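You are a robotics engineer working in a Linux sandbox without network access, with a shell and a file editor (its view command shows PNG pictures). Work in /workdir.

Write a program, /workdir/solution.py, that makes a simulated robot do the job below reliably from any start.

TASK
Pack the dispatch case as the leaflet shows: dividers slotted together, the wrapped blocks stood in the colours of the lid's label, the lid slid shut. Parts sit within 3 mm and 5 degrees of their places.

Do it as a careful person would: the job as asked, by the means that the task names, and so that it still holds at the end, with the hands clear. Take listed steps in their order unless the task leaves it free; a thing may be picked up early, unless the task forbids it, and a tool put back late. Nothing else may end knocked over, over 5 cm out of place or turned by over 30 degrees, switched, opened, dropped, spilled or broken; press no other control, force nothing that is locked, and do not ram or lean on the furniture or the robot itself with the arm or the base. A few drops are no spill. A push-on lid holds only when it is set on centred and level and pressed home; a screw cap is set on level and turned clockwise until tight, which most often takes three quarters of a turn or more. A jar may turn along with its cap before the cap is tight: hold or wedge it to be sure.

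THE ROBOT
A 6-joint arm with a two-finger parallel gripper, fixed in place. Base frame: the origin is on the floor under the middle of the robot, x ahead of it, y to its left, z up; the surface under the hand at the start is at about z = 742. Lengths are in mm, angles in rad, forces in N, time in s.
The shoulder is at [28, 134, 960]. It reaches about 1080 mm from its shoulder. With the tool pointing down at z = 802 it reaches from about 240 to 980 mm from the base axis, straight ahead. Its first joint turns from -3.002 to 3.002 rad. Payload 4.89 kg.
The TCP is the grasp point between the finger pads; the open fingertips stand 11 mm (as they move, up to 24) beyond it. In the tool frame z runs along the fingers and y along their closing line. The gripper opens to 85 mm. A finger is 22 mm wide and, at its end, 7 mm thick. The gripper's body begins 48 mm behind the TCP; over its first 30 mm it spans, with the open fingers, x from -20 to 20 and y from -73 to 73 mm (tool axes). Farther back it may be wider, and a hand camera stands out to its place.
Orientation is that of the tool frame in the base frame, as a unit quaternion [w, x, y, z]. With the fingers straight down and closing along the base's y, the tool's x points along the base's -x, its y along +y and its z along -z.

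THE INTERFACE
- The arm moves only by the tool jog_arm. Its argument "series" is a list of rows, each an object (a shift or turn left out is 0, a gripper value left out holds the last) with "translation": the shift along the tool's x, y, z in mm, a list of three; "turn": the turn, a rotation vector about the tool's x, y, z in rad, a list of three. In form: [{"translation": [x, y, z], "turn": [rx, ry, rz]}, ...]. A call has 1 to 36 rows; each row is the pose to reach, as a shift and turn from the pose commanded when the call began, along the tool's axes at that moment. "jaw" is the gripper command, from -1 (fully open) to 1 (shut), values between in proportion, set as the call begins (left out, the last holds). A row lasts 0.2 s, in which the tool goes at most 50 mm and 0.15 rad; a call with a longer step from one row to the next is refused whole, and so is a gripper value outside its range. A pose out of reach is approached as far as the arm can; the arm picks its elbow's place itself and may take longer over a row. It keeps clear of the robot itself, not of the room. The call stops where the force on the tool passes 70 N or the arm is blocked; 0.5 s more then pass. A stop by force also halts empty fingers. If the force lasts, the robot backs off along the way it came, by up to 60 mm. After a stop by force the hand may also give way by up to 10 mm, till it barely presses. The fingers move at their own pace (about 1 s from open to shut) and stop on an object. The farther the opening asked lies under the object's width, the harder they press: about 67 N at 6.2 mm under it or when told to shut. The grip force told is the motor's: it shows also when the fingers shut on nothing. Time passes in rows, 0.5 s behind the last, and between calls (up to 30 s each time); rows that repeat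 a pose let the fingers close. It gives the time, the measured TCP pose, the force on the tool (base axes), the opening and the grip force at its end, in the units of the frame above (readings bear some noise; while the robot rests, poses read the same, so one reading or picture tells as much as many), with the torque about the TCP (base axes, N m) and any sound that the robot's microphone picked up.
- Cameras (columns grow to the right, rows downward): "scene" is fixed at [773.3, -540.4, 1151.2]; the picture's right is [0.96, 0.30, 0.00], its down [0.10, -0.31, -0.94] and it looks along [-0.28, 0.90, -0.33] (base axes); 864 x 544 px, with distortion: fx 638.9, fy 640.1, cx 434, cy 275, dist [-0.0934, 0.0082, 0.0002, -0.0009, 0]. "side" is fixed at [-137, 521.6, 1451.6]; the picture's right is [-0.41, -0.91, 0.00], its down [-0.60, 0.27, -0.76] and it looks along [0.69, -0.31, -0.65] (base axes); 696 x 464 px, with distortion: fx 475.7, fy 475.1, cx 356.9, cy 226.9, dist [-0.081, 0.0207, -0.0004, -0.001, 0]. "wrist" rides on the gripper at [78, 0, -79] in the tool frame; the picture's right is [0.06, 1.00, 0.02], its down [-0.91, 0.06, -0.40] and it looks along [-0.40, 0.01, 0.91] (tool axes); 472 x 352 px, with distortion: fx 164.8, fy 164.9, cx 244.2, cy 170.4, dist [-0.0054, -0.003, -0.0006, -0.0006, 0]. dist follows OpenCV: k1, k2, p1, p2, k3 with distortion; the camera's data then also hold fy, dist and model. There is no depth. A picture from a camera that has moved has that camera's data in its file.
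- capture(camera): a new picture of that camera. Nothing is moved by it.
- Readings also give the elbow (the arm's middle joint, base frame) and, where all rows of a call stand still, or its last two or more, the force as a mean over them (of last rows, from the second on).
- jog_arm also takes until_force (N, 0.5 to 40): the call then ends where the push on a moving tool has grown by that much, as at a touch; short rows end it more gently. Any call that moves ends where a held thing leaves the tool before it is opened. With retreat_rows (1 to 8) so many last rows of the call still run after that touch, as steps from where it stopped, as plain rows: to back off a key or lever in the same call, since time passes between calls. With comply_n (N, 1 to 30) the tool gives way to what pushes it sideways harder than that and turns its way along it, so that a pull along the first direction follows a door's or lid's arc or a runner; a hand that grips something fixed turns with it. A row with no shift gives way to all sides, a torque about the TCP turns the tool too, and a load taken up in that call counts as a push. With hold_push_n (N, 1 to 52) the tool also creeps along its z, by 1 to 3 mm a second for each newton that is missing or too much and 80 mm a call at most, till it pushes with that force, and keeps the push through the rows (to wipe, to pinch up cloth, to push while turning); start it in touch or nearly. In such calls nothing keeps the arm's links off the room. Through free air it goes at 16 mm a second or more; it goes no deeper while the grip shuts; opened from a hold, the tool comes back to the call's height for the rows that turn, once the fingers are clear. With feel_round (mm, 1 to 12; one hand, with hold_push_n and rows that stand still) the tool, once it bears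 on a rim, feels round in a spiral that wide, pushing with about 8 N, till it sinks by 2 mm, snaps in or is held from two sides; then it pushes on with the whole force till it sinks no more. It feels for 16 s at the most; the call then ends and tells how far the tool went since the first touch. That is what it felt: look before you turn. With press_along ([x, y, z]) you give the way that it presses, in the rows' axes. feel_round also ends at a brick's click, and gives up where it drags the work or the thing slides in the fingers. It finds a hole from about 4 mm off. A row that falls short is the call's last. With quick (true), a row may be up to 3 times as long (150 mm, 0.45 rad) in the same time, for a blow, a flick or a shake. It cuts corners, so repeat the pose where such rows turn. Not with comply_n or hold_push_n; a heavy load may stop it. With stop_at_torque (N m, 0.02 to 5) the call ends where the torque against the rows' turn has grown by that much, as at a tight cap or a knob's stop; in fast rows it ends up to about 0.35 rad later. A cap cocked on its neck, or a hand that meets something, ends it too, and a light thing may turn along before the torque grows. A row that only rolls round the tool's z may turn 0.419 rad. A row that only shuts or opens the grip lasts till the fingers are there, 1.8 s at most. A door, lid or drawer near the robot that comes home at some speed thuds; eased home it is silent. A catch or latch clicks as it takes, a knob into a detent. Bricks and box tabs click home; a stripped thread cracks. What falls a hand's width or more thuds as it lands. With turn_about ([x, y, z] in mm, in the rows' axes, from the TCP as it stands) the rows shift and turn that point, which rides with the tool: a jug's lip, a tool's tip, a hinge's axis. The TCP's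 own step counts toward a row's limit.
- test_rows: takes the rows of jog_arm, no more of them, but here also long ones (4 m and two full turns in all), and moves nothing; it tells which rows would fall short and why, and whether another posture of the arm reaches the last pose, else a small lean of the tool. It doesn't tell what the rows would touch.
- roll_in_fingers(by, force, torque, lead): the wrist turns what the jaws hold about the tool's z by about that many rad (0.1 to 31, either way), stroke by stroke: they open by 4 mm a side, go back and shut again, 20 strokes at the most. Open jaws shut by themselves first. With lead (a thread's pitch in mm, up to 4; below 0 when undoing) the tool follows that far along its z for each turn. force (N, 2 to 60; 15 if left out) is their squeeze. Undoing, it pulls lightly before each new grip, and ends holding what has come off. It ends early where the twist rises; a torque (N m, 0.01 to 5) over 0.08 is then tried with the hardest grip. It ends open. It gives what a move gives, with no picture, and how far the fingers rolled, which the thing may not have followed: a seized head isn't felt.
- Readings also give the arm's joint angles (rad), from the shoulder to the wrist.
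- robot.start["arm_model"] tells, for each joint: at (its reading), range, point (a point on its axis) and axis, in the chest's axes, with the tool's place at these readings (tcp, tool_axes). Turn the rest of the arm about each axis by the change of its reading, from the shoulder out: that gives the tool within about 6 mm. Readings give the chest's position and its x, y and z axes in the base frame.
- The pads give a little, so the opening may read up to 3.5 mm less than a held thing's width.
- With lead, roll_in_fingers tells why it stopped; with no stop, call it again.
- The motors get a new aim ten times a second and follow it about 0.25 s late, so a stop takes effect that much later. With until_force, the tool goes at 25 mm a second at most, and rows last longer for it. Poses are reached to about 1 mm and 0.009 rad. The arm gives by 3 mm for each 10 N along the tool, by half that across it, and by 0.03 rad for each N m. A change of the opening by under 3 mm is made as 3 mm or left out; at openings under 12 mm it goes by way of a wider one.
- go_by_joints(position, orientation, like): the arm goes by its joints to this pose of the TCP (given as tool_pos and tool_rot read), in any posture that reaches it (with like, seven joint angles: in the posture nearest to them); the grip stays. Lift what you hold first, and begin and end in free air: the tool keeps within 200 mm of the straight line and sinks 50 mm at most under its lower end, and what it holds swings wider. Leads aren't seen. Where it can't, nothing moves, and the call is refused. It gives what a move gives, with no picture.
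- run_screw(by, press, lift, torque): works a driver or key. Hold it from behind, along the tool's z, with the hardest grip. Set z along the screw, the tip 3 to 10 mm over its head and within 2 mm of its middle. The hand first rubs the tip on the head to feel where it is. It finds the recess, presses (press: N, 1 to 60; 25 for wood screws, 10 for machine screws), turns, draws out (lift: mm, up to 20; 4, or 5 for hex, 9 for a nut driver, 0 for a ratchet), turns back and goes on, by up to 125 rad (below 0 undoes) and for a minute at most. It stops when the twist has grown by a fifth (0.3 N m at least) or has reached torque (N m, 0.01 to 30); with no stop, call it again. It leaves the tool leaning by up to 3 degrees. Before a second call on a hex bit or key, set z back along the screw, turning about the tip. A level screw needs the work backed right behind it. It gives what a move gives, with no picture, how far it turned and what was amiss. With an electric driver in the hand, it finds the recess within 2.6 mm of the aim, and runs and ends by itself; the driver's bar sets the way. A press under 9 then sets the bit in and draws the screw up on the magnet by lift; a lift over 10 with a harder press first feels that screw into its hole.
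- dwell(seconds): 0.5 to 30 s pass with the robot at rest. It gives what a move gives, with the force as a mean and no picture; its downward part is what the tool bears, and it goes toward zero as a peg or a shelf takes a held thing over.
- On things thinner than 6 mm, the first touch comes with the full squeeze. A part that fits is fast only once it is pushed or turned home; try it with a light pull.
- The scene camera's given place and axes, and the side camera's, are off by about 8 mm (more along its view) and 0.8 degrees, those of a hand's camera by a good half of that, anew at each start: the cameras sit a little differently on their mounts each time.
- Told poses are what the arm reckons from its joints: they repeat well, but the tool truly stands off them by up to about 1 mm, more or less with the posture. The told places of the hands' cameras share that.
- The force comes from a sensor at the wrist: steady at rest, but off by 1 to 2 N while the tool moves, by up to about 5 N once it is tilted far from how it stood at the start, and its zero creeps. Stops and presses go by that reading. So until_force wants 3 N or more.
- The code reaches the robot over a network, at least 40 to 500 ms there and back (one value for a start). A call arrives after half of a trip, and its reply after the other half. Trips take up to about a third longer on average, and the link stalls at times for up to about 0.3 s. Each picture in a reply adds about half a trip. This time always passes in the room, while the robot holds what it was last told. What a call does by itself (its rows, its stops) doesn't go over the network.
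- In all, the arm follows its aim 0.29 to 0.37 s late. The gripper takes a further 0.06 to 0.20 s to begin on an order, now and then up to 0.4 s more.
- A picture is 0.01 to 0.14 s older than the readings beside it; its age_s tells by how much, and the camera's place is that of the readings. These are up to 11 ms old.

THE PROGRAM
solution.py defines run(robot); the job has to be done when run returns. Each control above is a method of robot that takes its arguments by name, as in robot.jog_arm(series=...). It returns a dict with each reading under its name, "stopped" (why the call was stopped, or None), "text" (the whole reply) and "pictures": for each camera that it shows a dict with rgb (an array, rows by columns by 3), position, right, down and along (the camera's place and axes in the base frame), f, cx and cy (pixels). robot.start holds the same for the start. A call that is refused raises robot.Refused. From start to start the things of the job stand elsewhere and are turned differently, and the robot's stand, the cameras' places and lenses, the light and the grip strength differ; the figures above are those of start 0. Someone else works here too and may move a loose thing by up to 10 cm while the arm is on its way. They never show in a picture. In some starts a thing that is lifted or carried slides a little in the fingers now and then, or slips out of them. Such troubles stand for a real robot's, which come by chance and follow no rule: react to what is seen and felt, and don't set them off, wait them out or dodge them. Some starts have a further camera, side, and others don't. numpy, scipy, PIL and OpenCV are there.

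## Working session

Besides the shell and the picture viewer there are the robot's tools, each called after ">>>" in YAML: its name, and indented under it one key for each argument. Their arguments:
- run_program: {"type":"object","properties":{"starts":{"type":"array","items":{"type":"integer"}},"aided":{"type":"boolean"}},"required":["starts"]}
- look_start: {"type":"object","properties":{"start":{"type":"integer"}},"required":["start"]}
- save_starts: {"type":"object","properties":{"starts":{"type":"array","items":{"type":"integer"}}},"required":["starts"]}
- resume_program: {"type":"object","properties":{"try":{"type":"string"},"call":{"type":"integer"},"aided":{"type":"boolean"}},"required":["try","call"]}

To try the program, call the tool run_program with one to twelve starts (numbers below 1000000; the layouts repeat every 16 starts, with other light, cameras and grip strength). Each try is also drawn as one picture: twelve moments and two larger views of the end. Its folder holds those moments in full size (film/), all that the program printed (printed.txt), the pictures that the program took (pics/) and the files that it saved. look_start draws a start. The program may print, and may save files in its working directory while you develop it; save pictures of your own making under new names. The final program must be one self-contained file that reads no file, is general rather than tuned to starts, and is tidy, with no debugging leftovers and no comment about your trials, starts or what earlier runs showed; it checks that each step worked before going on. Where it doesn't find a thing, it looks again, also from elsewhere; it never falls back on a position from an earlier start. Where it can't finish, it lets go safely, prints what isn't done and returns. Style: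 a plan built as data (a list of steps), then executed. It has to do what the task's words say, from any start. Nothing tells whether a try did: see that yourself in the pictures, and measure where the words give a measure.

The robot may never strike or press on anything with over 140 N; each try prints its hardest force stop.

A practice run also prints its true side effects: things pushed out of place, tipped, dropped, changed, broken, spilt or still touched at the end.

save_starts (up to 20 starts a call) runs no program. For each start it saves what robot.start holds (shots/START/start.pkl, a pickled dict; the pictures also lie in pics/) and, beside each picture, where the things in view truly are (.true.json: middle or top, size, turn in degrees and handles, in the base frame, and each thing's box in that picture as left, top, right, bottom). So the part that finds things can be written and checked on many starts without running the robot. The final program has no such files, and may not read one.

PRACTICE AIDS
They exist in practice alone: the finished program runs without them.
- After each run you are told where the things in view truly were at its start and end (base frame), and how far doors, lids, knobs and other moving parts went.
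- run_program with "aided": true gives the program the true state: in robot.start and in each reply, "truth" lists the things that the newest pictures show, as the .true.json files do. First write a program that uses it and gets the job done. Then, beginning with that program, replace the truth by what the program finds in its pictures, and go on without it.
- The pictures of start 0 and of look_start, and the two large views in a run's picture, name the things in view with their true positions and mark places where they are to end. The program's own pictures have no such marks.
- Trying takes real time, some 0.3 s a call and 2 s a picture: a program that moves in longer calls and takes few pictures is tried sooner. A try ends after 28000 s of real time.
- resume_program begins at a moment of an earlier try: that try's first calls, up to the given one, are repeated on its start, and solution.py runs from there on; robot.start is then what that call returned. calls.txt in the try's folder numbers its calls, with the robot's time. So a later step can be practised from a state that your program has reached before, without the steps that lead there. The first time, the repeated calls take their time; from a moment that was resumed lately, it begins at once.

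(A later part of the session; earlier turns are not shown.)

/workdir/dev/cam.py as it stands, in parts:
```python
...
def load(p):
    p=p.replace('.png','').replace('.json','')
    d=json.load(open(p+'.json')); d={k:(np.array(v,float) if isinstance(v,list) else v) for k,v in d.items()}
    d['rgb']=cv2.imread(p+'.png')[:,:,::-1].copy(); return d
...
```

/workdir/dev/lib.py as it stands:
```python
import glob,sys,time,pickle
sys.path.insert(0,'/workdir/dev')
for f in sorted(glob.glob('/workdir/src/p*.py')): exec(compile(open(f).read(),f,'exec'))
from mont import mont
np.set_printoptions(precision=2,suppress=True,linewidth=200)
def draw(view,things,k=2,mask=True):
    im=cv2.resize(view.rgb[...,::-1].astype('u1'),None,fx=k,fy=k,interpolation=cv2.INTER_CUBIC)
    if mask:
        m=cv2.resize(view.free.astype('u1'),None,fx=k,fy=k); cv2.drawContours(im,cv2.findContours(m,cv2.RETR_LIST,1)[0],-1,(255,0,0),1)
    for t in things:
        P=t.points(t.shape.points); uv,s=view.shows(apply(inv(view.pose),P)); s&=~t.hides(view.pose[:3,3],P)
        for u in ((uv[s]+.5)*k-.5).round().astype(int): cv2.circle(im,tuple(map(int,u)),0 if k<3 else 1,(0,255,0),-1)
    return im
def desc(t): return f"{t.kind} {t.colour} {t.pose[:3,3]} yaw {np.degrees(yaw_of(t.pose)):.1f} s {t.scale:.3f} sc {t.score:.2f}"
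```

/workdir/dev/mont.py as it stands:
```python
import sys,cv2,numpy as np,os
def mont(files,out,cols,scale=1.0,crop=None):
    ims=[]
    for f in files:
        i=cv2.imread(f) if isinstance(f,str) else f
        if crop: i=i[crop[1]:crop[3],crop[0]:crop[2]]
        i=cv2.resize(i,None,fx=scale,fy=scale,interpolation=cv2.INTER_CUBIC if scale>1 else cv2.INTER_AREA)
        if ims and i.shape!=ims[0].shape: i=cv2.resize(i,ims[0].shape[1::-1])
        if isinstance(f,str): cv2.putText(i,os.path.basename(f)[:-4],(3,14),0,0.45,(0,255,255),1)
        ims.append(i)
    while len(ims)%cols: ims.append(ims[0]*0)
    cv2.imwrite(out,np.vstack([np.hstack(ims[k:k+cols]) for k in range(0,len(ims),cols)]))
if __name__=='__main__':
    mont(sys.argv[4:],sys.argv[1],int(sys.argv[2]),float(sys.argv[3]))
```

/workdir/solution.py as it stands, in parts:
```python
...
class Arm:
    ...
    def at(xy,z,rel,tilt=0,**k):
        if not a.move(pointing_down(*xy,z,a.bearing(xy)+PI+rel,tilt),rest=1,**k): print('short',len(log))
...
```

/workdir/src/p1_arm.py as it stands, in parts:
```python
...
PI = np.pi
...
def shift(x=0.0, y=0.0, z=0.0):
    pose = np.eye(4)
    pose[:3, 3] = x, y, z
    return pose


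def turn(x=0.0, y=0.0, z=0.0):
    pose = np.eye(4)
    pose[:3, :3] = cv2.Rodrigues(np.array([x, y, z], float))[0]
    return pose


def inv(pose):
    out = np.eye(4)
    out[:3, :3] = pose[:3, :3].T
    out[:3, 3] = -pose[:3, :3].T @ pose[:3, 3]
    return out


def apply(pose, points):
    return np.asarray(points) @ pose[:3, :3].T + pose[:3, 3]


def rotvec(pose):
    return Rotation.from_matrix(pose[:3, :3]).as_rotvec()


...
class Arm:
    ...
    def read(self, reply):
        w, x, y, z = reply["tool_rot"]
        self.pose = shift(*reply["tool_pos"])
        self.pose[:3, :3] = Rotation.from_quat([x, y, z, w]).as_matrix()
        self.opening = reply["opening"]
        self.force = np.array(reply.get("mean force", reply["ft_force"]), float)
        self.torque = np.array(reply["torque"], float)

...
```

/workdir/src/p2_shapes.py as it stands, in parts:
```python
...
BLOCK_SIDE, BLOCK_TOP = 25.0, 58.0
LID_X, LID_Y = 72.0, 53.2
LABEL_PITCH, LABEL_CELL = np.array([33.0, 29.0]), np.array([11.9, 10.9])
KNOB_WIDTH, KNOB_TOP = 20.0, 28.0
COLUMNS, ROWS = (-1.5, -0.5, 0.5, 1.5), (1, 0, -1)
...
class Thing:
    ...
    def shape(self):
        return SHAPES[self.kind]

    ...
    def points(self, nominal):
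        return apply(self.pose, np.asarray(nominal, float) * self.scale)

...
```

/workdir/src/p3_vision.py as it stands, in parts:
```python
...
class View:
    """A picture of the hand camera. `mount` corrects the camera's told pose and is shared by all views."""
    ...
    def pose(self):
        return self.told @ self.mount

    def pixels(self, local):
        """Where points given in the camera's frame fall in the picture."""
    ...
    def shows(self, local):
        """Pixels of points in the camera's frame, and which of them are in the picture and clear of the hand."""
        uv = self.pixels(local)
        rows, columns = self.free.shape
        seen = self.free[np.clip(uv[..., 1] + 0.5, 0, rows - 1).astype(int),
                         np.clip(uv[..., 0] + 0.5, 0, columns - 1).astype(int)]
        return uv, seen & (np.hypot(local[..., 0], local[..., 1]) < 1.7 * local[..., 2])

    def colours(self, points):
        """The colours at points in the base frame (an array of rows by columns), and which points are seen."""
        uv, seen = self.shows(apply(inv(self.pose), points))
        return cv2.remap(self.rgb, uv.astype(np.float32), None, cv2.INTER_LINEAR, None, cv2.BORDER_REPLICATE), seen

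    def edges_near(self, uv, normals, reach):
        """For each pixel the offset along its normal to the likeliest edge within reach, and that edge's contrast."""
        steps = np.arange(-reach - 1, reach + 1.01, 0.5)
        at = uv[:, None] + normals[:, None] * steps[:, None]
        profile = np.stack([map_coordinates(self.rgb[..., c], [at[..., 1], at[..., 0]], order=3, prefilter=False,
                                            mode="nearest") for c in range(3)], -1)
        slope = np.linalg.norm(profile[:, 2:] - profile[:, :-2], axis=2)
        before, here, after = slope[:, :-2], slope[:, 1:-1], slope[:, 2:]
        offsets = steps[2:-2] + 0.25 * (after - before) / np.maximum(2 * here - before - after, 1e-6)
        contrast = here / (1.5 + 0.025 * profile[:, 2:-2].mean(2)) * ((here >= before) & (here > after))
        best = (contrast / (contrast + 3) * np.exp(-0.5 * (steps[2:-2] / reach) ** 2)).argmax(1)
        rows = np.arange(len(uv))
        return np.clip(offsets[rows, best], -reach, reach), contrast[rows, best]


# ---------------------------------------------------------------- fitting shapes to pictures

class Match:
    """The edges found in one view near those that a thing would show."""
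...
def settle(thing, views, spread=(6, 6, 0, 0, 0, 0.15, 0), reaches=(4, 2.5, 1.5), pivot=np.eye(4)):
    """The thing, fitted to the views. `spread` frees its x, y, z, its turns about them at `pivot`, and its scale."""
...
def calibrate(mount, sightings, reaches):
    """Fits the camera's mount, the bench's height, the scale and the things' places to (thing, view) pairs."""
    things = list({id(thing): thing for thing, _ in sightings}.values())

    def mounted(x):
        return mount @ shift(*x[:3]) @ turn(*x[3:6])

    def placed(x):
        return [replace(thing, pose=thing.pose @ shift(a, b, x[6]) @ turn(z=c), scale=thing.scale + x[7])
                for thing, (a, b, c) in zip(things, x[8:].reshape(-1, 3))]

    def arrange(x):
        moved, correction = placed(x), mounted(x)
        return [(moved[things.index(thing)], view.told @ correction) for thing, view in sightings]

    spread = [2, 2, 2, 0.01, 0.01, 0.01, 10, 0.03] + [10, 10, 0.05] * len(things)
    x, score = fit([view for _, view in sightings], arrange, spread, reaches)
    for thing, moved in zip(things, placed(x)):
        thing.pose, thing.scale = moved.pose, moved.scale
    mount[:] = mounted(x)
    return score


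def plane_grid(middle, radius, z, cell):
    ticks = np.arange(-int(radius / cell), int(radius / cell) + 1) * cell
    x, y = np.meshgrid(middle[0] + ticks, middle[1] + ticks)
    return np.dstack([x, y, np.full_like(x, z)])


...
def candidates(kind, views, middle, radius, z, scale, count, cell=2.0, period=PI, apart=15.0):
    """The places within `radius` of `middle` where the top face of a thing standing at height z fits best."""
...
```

View /workdir/dev/a.png

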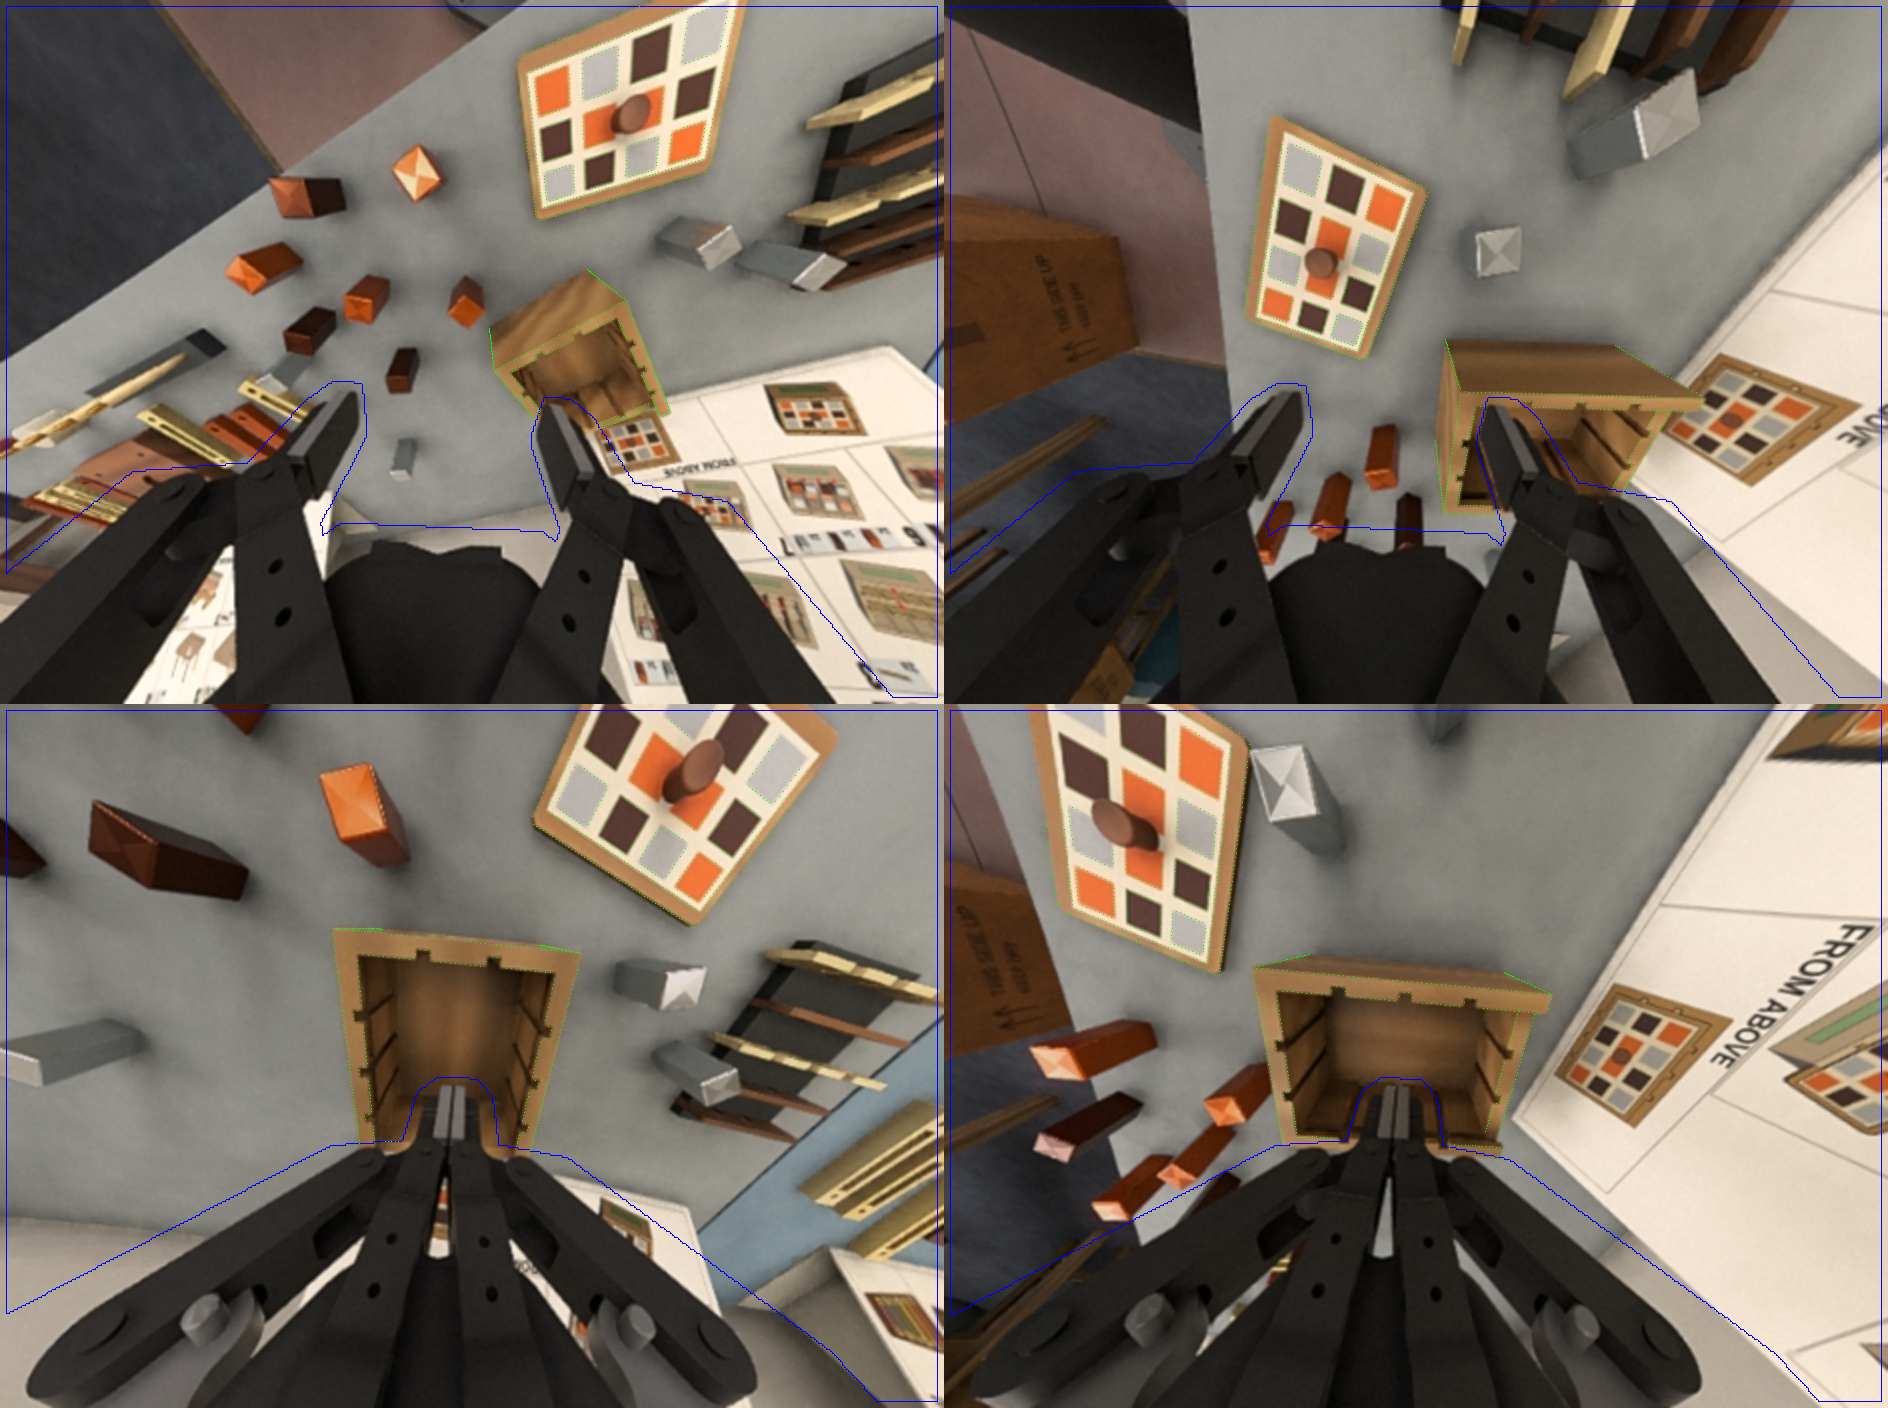

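```bash
cd /workdir; sed -i 's/spread = \[2, 2, 2, 0.01, 0.01, 0.01, 10, 0.03\]/spread = [4, 4, 4, 0.01, 0.01, 0.01, 10, 0.03]/' src/p3_vision.py; cd dev; cat > t2.py <<'E'
from lib import *
import lib
C=pickle.load(open('cal.pkl','rb')); out={}
acc={}
for s in (0,1,3,6,7,8,10,13):
    T,log=pickle.load(open(f'/workdir/runs/007_start{s}/data.pkl','rb'))
    mount,lp,cp,sc=C[s]; V=[View(p,tool,op,mount) for tag,p,tool,op,aim in log]
    lid=Thing('lid',lp,sc); case=Thing('case',cp,sc)
    sc=calibrate(mount,[(t,v) for v in V[:14] for t in (lid,case)],(4,2.5,1.5,1.5))
    out[s]=(mount,lid.pose,case.pose,case.scale)
    print(s,round(sc,2),desc(case),'rim-touch',round(case.at(z=RIM)[2,3]-(log[16][2][2,3]-24),2))
    for k in (11,12,14,15):
        c=settle(case,[V[k]],(3,3,3,0,0,.02,0)); d=inv(case.pose)@c.pose
        l=settle(lid,[V[k]],(3,3,3,0,0,.02,0)); e=inv(lid.pose)@l.pose
        if s in(6,7,8): print('    ',k,c.pose[:3,3]-case.pose[:3,3],round(rotvec(d)[2]*1e3,1),round(c.score,2),l.pose[:3,3]-lid.pose[:3,3],round(rotvec(e)[2]*1e3,1))
    for t in (lid,case):
      for v in V[1:16]:
        t2=settle(t,[v],(3,3,0,0,0,.02,0))
        m=Match(v,t2,v.pose,1.5)
        if len(m.nominal)<100: continue
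        M=inv(v.pose)@t2.pose
        uv=v.pixels(apply(M,m.nominal*t.scale))
        for ax in (0,1):
            d=np.zeros(3);d[ax]=1
            g=((v.pixels(apply(M,(m.nominal+d)*t.scale))-uv)*m.normals).sum(1)
            for p,gg,o,w in zip(m.nominal,g,m.offsets,m.weights):
                if abs(gg)>.5 and w>.7 and p[2]==t.shape.top: acc.setdefault((t.kind,ax,round(abs(p[ax]),1)),[]).append(o/gg*np.sign(p[ax]))
for k in sorted(acc):
    if len(acc[k])>100: print(k[0],k[1],k[2],len(acc[k]),np.round(k[2]+np.percentile(acc[k],[25,50,75]),2))
pickle.dump(out,open('cal.pkl','wb'))
E
python3 t2.py; cat > t3.py <<'E'
from lib import *
C=pickle.load(open('cal.pkl','rb'))
for s in (0,1,3,6,7,8,10,13):
    T,log=pickle.load(open(f'/workdir/runs/007_start{s}/data.pkl','rb'))
    mount,lp,cp,sc=C[s]; V=[View(p,tool,op,mount) for tag,p,tool,op,aim in log][:14]
    for kind,n,per,ap in (('block',40,PI/2,15),('long',6,PI,20),('short',20,PI,20)):
        t0=time.time()
        cs=candidates(kind,V,cp[:2,3],520 if kind=='block' else 400,cp[2,3],sc,n,period=per,apart=ap); t1=time.time()
        r=[]
        for c in cs:
            f=settle(c,V,reaches=(2.5,1.5))
            tr=[(np.linalg.norm(f.xy-t['centre'][:2]),t['name'][:2]) for t in T if kind in t['name']]
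            r.append(f"{c.score:.2f}/{f.score:.2f}"[1:]+(f"{min(tr)[1]}{min(tr)[0]:.0f}" if min(tr)[0]<10 else ''))
        print(s,kind,round(t1-t0,1),round(time.time()-t1,1),' '.join(x for i,x in enumerate(r) if i<(18 if kind=='block' else 6) or len(x)>9))
E
python3 t3.py
```

```text
0 0.91 case  [571.69 420.84 742.56] yaw -37.1 s 0.967 sc 0.00 rim-touch 0.31
1 0.89 case  [162.94 666.82 749.23] yaw -172.9 s 0.960 sc 0.00 rim-touch 0.15
3 0.9 case  [338.22 755.39 746.41] yaw 21.6 s 1.026 sc 0.00 rim-touch -0.17
6 0.89 case  [278.27 640.75 747.1 ] yaw 101.1 s 0.976 sc 0.00 rim-touch -0.06
     11 [-0.06 -0.07  0.24] -1.8 0.85 [ 0.05 -0.23 -0.67] -1.3
     12 [0.21 0.53 0.17] -0.8 0.89 [-0.01  0.09 -0.01] 0.2
     14 [ 0.02 -0.07 -0.04] -1.2 0.84 [-0.08 -0.35 -0.58] 1.3
     15 [ 0.16 -0.41 -0.26] 0.3 0.91 [ 0.11 -0.68 -0.84] -1.2
7 0.86 case  [604.67 406.4  733.1 ] yaw -66.0 s 0.975 sc 0.00 rim-touch 0.39
     11 [ 0.  -0.   0.1] -1.3 0.89 [ 0.1  -0.07  0.09] -0.3
     12 [ 0.  -0.4  0. ] -0.5 0.87 [ 0.02 -0.01 -0.18] 0.1
     14 [-0.11 -0.01  0.11] -0.6 0.81 [0.31 0.2  0.41] 1.4
     15 [-0.18  0.11 -0.05] -1.6 0.83 [-0.13  0.2  -0.09] -0.9
8 0.88 case  [574.61 198.77 733.74] yaw -78.6 s 1.029 sc 0.00 rim-touch -1.14
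     11 [ 0.34  0.17 -0.11] 0.4 0.9 [ 0.17  0.12 -0.15] -0.6
     12 [-0.05 -0.16  0.17] -1.9 0.89 [-0.01 -0.01  0.  ] -0.0
     14 [-0.04 -0.24  0.66] 0.3 0.87 [ 0.24 -0.33  0.75] -0.4
     15 [-0.01 -0.01  0.16] 0.5 0.87 [-0.1   0.05 -0.41] -0.6
10 0.89 case  [291.61 716.6  738.07] yaw -2.9 s 0.984 sc 0.00 rim-touch -0.69
13 0.9 case  [228.81 773.12 736.59] yaw -0.6 s 0.984 sc 0.00 rim-touch 1.02
case 0 3.6 199 [3.43 3.6  3.73]
case 0 31.4 199 [31.27 31.43 31.59]
case 0 38.6 199 [38.37 38.5  38.65]
case 0 67.0 1658 [66.76 66.88 66.98]
case 0 71.8 222 [71.55 71.69 71.8 ]
case 0 77.5 2743 [77.52 77.63 77.79]
case 1 13.9 104 [13.84 13.94 14.06]
case 1 21.1 106 [20.82 20.94 21.07]
case 1 49.5 4010 [49.2  49.39 49.54]
case 1 54.3 572 [54.12 54.27 54.38]
case 1 60.0 5403 [59.98 60.11 60.26]
lid 0 4.6 2274 [4.49 4.58 4.67]
lid 0 28.4 3594 [28.31 28.41 28.5 ]
lid 0 37.6 3636 [37.52 37.61 37.7 ]
lid 0 61.4 3358 [61.11 61.23 61.34]
lid 0 66.0 4758 [65.98 66.07 66.18]
lid 0 72.0 5525 [71.63 71.82 72.  ]
lid 1 10.9 3946 [10.88 10.97 11.05]
lid 1 18.1 4611 [18.   18.07 18.16]
lid 1 39.9 4499 [39.87 40.04 40.18]
lid 1 43.5 7304 [43.68 43.81 43.98]
lid 1 53.2 7588 [52.71 52.86 53.03]
0 block 0.8 0.6 .60/0.67 .59/0.63si1 .59/0.66 .56/0.60si1 .56/0.64si1 .55/0.58da2 .54/0.69co1 .54/0.70co1 .52/0.66da1 .51/0.69co1 .47/0.70da1 .44/0.75da1 .39/0.47 .39/0.26 .34/0.25 .33/0.38 .32/0.45 .31/0.42
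0 long 1.7 0.1 .61/0.69lo2 .56/0.68lo1 .47/0.48 .46/0.57 .44/0.40 .42/0.37
0 short 1.2 0.3 .69/0.74sh2 .58/0.72 .58/0.53 .57/0.65sh0 .55/0.44 .55/0.58
1 block 0.8 0.6 .60/0.57si1 .54/0.64 .52/0.72da0 .52/0.56si1 .52/0.57si1 .52/0.68co1 .51/0.69co1 .50/0.66 .49/0.66da1 .49/0.59co0 .48/0.68da0 .45/0.70da1 .38/0.38 .38/0.39 .34/0.32 .29/0.42 .28/0.38 .27/0.33
1 long 1.7 0.1 .56/0.64lo2 .56/0.65lo2 .44/0.44 .44/0.45 .44/0.58 .44/0.51
1 short 1.2 0.3 .65/0.72sh0 .62/0.74sh0 .62/0.71sh2 .56/0.64 .54/0.52 .54/0.55
3 block 0.8 0.6 .59/0.68 .56/0.72da0 .56/0.71co1 .55/0.69 .55/0.65si1 .53/0.72co1 .53/0.63si0 .51/0.67da1 .51/0.73da1 .51/0.71co1 .47/0.71da1 .43/0.18 .41/0.62si0 .30/0.24 .30/0.42 .29/0.27 .29/0.11 .28/0.25
3 long 1.8 0.1 .56/0.61lo0 .52/0.65lo2 .47/0.54 .45/0.48 .44/0.31 .44/0.30
3 short 1.1 0.3 .66/0.68sh2 .63/0.63sh2 .63/0.61sh2 .58/0.52 .55/0.56 .53/0.31
6 block 0.8 0.6 .60/0.70 .56/0.70si1 .56/0.70si1 .56/0.74si1 .52/0.70da1 .51/0.76co1 .51/0.70co2 .50/0.72da2 .50/0.76co1 .49/0.68 .45/0.70da2 .44/0.73da2 .33/0.36 .33/0.39 .32/0.32 .32/0.18 .31/0.29 .30/0.50
6 long 1.7 0.1 .49/0.46 .46/0.36 .45/0.52 .45/0.35 .45/0.69lo3 .45/0.38
6 short 1.1 0.3 .72/0.70sh3 .60/0.55 .57/0.42 .57/0.38 .56/0.69sh4 .55/0.35 .54/0.73sh1
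7 block 0.7 0.7 .67/0.51si1 .62/0.49si0 .59/0.58 .59/0.56si0 .53/0.67co1 .51/0.68co0 .50/0.58 .50/0.63da0 .48/0.33 .47/0.59da1 .47/0.64co0 .45/0.65da0 .45/0.61da1 .37/0.28 .31/0.31 .28/0.44 .28/0.30 .27/0.43
7 long 1.7 0.1 .58/0.67lo2 .57/0.65lo2 .52/0.40 .51/0.39 .50/0.38 .48/0.41
7 short 1.1 0.3 .63/0.70sh1 .63/0.68sh3 .62/0.44 .61/0.62sh5 .56/0.45 .54/0.40
8 block 0.8 0.6 .68/0.61co1 .64/0.61co0 .60/0.64 .58/0.68co0 .58/0.62da0 .54/0.58si0 .54/0.59si1 .53/0.61si1 .53/0.53da1 .49/0.60da1 .48/0.65da1 .41/0.60 .36/0.35 .35/0.46 .35/0.24 .34/0.32 .30/0.51 .29/0.23
8 long 1.9 0.1 .52/0.61lo3 .50/0.64lo3 .42/0.50 .42/0.38 .40/0.45 .39/0.46
8 short 1.2 0.3 .61/0.62sh1 .60/0.61sh1 .60/0.56sh2 .52/0.51 .51/0.54 .49/0.46
10 block 0.7 0.6 .62/0.71si0 .59/0.72 .53/0.78co0 .50/0.75da1 .50/0.75co0 .49/0.76da1 .49/0.77 .47/0.78da1 .47/0.75da1 .46/0.75co1 .44/0.64si1 .43/0.68si1 .39/0.28 .37/0.28 .33/0.60 .32/0.34 .31/0.30 .30/0.27
10 long 1.7 0.1 .57/0.67lo2 .57/0.66lo2 .50/0.51 .47/0.49 .47/0.51 .44/0.41
10 short 1.1 0.3 .69/0.75sh1 .68/0.66sh3 .66/0.67sh2 .64/0.51 .61/0.52 .58/0.52
13 block 0.8 0.6 .61/0.65 .60/0.65si1 .60/0.62si0 .60/0.69co1 .59/0.63co0 .57/0.64si0 .55/0.70co1 .53/0.70da0 .52/0.69da1 .47/0.69da1 .45/0.65da0 .43/0.72 .42/0.40 .40/0.47 .40/0.53 .39/0.35 .36/0.33 .35/0.35
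13 long 1.7 0.1 .57/0.65lo1 .56/0.66lo0 .46/0.45 .44/0.48 .44/0.56 .44/0.44
13 short 1.1 0.3 .64/0.60 .64/0.69sh2 .64/0.70sh3 .61/0.56 .60/0.69sh1 .60/0.46
```

```bash
cd /workdir; sed -i 's/^LID_X, LID_Y = 72.0, 53.2/LID_X, LID_Y = 71.8, 52.9/; s/np.array(\[33.0, 29.0\]), np.array(\[11.9, 10.9\])/np.array([33.0, 29.15]), np.array([11.87, 10.98])/' src/p2_shapes.py
python3 - <<'E'
s=open('src/p3_vision.py').read()
a=s.index('    def edges_near'); b=s.index('# ---------------------------------------------------------------- fitting')
s=s[:a]+'''    def smooth(self, uv):
        return np.stack([map_coordinates(self.rgb[..., c], [uv[..., 1], uv[..., 0]], order=3, prefilter=False,
                                         mode="nearest") for c in range(3)], -1)

    def edges_near(self, uv, normals, reach):
        """For each pixel the offset along its normal to the likeliest edge within reach, and that edge's contrast."""
        steps = np.arange(-reach - 1, reach + 1.01, 0.5)
        at, aside = uv[:, None] + normals[:, None] * steps[:, None], normals[:, None, ::-1] * (0.5, -0.5)
        left, right = self.smooth(at + aside), self.smooth(at - aside)
        profile = (left + right) / 2
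        slope = np.linalg.norm(profile[:, 2:] - profile[:, :-2], axis=2)
        before, here, after = slope[:, :-2], slope[:, 1:-1], slope[:, 2:]
        offsets = steps[2:-2] + 0.25 * (after - before) / np.maximum(2 * here - before - after, 1e-6)
        askew = np.linalg.norm(left - right, axis=2)[:, 2:-2]
        contrast = np.sqrt(np.maximum(0, here ** 2 - 4 * askew ** 2)) / (1.5 + 0.025 * profile[:, 2:-2].mean(2))
        contrast *= (here >= before) & (here > after)
        best = (contrast / (contrast + 3) * np.exp(-0.5 * (steps[2:-2] / reach) ** 2)).argmax(1)
        rows = np.arange(len(uv))
        return np.clip(offsets[rows, best], -reach, reach), contrast[rows, best]


'''+s[b:]
open('src/p3_vision.py','w').write(s)
E
cd dev; cat > t4.py <<'E'
from lib import *
C=pickle.load(open('cal.pkl','rb')); ims=[]
for s in (0,1,3,6,7,8,10,13):
    T,log=pickle.load(open(f'/workdir/runs/007_start{s}/data.pkl','rb'))
    mount,lp,cp,sc=C[s]; V=[View(p,tool,op,mount) for tag,p,tool,op,aim in log][:16]
    z=cp[2,3]
    g=plane_grid((lp[:2,3]+cp[:2,3])/2,220,z,8)
    tab=[]
    allc=np.vstack([c[k] for c,k in (v.colours(g) for v in V)]); L=np.log(allc+10); m=np.median(L,0)
    for _ in range(10): w=np.exp(-.5*(((L-m)-(L-m).mean(1,keepdims=True)*.7)**2).sum(1)/.06**2); m=w@L/w.sum()
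    for v in V:
        c,k=v.colours(g); L=np.log(c[k]+10); mm=m
        for _ in range(6): w=np.exp(-.5*(((L-mm)-(L-mm).mean(1,keepdims=True)*.7)**2).sum(1)/.06**2)+1e-30; mm=w@L/w.sum()
        tab.append(mm)
    tab=np.array(tab); print(s,np.exp(m)-10,(tab-m).mean(1))
    lid=Thing('lid',lp,sc)
    P=lid.points([[(i*33+np.sign(i)*4,j*29,6) for i in COLUMNS] for j in ROWS])
    cols=np.nanmedian([np.where(k[...,None],np.log(c+10)-t,np.nan) for (c,k),t in zip((v.colours(P) for v in V),tab)],0)
    f=lambda c:f"({c.mean():.2f},{c[0]-c[2]:.2f},{c[1]-c[0]/2-c[2]/2:.2f})"
    print('   label',*[f(c) for c in cols[0,:3]])
    r=[]
    for t in sorted(T,key=lambda t:t['name']):
        kind=[k for k in ('block','long','short') if k in t['name']]
        if not kind: continue
        th=Thing(kind[0],shift(*t['centre'][:2],z+t['foot_top_z'][0]-T[0]['foot_top_z'][0])@turn(z=np.radians(t['yaw'])),sc)
        if kind[0]=='block': P=th.points([[(a,b,h) for a in(-5,5) for b in (-5,5) for h in (10,20,30,40)]])
        else: P=th.points([[(a,0,31) for a in (-50,-45,-25,-20,-15,-10,10,15,20,25,45,50)]])
        cs=np.vstack([np.log(c[k]+10)-tt for (c,k),tt in zip((v.colours(P) for v in V),tab)])
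        r.append(t['name'][:2]+f(np.median(cs,0)))
    print('  ',*r[::1])
    t0=time.time()
    H=np.zeros((221,221))
    fg=[]
    for v,t in zip(V,tab):
        d=np.log(v.rgb+10)-t; m=d.mean(2); ch=np.linalg.norm(d-m[...,None],axis=2)
        fg.append(cv2.dilate(((ch>.09)|(m>.25)|(m<-.45)).astype('u1'),np.ones((2,2)))>0)
    for h in range(10,200,15):
        g=plane_grid(cp[:2,3],550,z+h,5); n=0;o=0
        for v,fm in zip(V,fg):
            uv,k=v.shows(apply(inv(v.pose),g)); n=n+k; o=o+k*cv2.remap(fm.astype('u1'),uv.astype('f4'),None,0)
        H[(o>=n-0.1*n)&(n>=3)]=h
    g=plane_grid(cp[:2,3],550,z,2.5)
    O=np.nanmedian([np.where(k[...,None],c,np.nan) for c,k in (v.colours(g) for v in V)],0)
    if s in (6,7,8,13): ims+=[np.nan_to_num(O)[::-1,:,::-1].astype('u1'),cv2.resize(cv2.applyColorMap((H*1.3).astype('u1'),cv2.COLORMAP_TURBO),(441,441),interpolation=0)[::-1]]
mont(ims,'a.png',4)
E
python3 t4.py 2>&1 | grep -v -e Warn -e nanmed
```

```text
0 [120.56 111.68 102.02] [ 0.1  -0.11 -0.07 -0.09 -0.06  0.02  0.02  0.07 -0.04  0.    0.02  0.1   0.02 -0.03  0.1  -0.12]
   label (-0.06,1.11,-0.01) (0.33,-0.02,-0.03) (-0.56,0.33,-0.09)
   co(-0.96,1.51,0.16) co(-0.92,1.40,0.11) co(-1.03,1.60,0.19) da(-1.49,0.94,-0.00) da(-1.40,0.85,-0.01) da(-1.36,0.82,0.01) da(-1.39,0.83,0.00) lo(0.47,0.30,0.06) lo(0.55,0.22,0.07) sh(-0.28,0.41,-0.03) sh(-0.11,0.51,-0.02) sh(-0.39,0.45,-0.03) si(-0.18,0.00,-0.00) si(-0.16,-0.03,0.01) si(-0.18,-0.03,0.01)
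1 [ 88.4  102.72 101.32] [ 0.06  0.02 -0.09  0.03  0.1   0.04 -0.03 -0.04 -0.06 -0.07  0.    0.07  0.02 -0.01 -0.05 -0.02]
   label (0.05,1.33,0.09) (0.47,-0.01,-0.03) (-0.40,0.35,-0.08)
   co(-1.00,1.98,0.23) co(-0.95,1.90,0.25) co(-0.99,1.89,0.23) da(-1.31,1.01,-0.04) da(-1.20,0.73,-0.08) da(-1.31,1.01,-0.05) da(-1.41,1.10,-0.05) lo(0.59,0.41,0.07) lo(0.67,0.36,0.06) sh(-0.08,0.47,-0.03) sh(-0.00,0.58,-0.01) sh(-0.23,0.47,-0.02) si(-0.09,-0.06,-0.01) si(-0.04,-0.07,-0.00) si(-0.05,-0.04,0.01)
3 [137.54 133.35 131.47] [ 0.12 -0.07 -0.08 -0.02 -0.01  0.07  0.05 -0.02 -0.03  0.01  0.02 -0.02 -0.01 -0.03 -0.07  0.02]
   label (-0.18,1.22,0.09) (0.26,0.01,-0.01) (-0.69,0.37,-0.06)
   co(-1.16,1.77,0.25) co(-1.20,1.69,0.20) co(-1.07,1.42,0.08) da(-1.50,0.76,-0.02) da(-1.61,0.94,0.00) da(-1.54,0.91,-0.01) da(-1.62,0.98,0.01) lo(0.39,0.37,0.09) lo(0.46,0.28,0.10) sh(-0.36,0.54,-0.03) sh(-0.17,0.59,-0.02) sh(-0.40,0.51,-0.03) si(-0.28,-0.01,0.01) si(-0.34,-0.02,0.02) si(-0.35,-0.02,0.01)
6 [134.59 132.03 124.41] [ 0.02 -0.06 -0.02  0.03  0.04 -0.01  0.06 -0.02 -0.04  0.06  0.11  0.01 -0.05 -0.06 -0.02 -0.01]
   label (-0.10,1.24,-0.03) (0.32,-0.01,-0.02) (-0.59,0.43,-0.11)
   co(-1.14,1.45,0.03) co(-1.13,1.43,0.03) co(-1.17,1.47,0.05) da(-1.57,0.90,-0.07) da(-1.49,0.65,-0.09) da(-1.52,0.67,-0.12) da(-1.58,0.83,-0.09) lo(0.30,0.35,0.08) lo(0.30,0.32,0.08) sh(-0.53,0.54,-0.02) sh(-0.32,0.59,0.00) sh(-0.67,0.50,-0.03) si(-0.32,0.02,0.00) si(-0.31,-0.04,0.01) si(-0.33,-0.01,0.01)
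7 [98.28 97.37 94.91] [ 0.01  0.05 -0.02 -0.07  0.04  0.   -0.04  0.02 -0.07 -0.   -0.01  0.03 -0.01 -0.05  0.09  0.03]
   label (0.02,1.52,0.21) (0.51,-0.03,-0.01) (-0.43,0.46,-0.04)
   co(-0.69,1.45,0.14) co(-0.88,1.87,0.27) co(-0.94,1.98,0.32) da(-1.34,1.03,0.04) da(-1.23,0.93,0.02) da(-1.17,0.93,0.03) da(-1.29,1.19,0.09) lo(0.46,0.45,0.11) lo(0.54,0.38,0.09) sh(-0.21,0.55,0.01) sh(-0.11,0.67,0.03) sh(-0.39,0.56,0.01) si(0.03,-0.03,0.02) si(-0.02,-0.01,0.01) si(0.06,-0.03,0.01)
8 [ 95.06  93.3  100.28] [ 0.    0.02 -0.    0.03  0.07  0.16  0.02  0.08  0.    0.03 -0.1  -0.06 -0.14 -0.01  0.03 -0.05]
   label (-0.16,1.33,0.11) (0.32,-0.01,-0.01) (-0.45,0.33,-0.03)
   co(-1.08,1.45,0.06) co(-1.04,1.47,0.08) co(-1.09,1.77,0.19) da(-1.50,0.84,-0.08) da(-1.39,0.61,-0.03) da(-1.33,0.75,0.02) da(-1.35,0.75,-0.07) lo(0.67,0.40,0.08) lo(0.73,0.33,0.07) sh(-0.13,0.52,-0.02) sh(-0.01,0.64,0.01) sh(-0.22,0.51,-0.01) si(-0.23,-0.00,0.01) si(-0.32,-0.01,0.02) si(-0.26,-0.02,0.02)
10 [176.43 176.58 152.26] [ 0.13 -0.13 -0.01 -0.1   0.04  0.09  0.01 -0.17 -0.19  0.01  0.04 -0.08  0.03  0.12  0.03  0.1 ]
   label (-0.08,0.63,-0.07) (0.20,-0.04,-0.04) (-0.69,0.38,-0.14)
   co(-1.08,1.69,0.15) co(-1.09,1.72,0.15) co(-1.07,1.86,0.23) da(-1.40,0.78,-0.08) da(-1.43,0.98,-0.02) da(-1.44,0.94,-0.04) da(-1.50,1.05,-0.02) lo(0.28,0.07,-0.00) lo(0.30,0.06,0.01) sh(-0.34,0.43,-0.04) sh(-0.28,0.51,-0.02) sh(-0.48,0.41,-0.04) si(-0.23,0.04,-0.02) si(-0.13,-0.02,-0.01) si(-0.22,0.01,-0.00)
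13 [100.03 100.68 102.49] [ 0.09 -0.06 -0.04 -0.04 -0.03 -0.06 -0.   -0.08 -0.01  0.06 -0.02  0.06 -0.03  0.09  0.1  -0.03]
   label (-0.07,1.27,-0.07) (0.37,0.00,-0.01) (-0.60,0.36,-0.11)
   co(-1.08,1.74,0.12) co(-1.09,1.65,0.08) co(-1.02,1.72,0.11) da(-1.30,0.64,-0.11) da(-1.29,0.64,-0.11) da(-1.52,1.00,-0.10) da(-1.37,0.83,-0.11) lo(0.52,0.39,0.05) lo(0.55,0.34,0.05) sh(-0.27,0.47,-0.05) sh(-0.23,0.59,-0.02) sh(-0.41,0.45,-0.04) si(-0.27,0.01,0.00) si(-0.22,0.00,0.02) si(-0.21,0.04,0.02)
```

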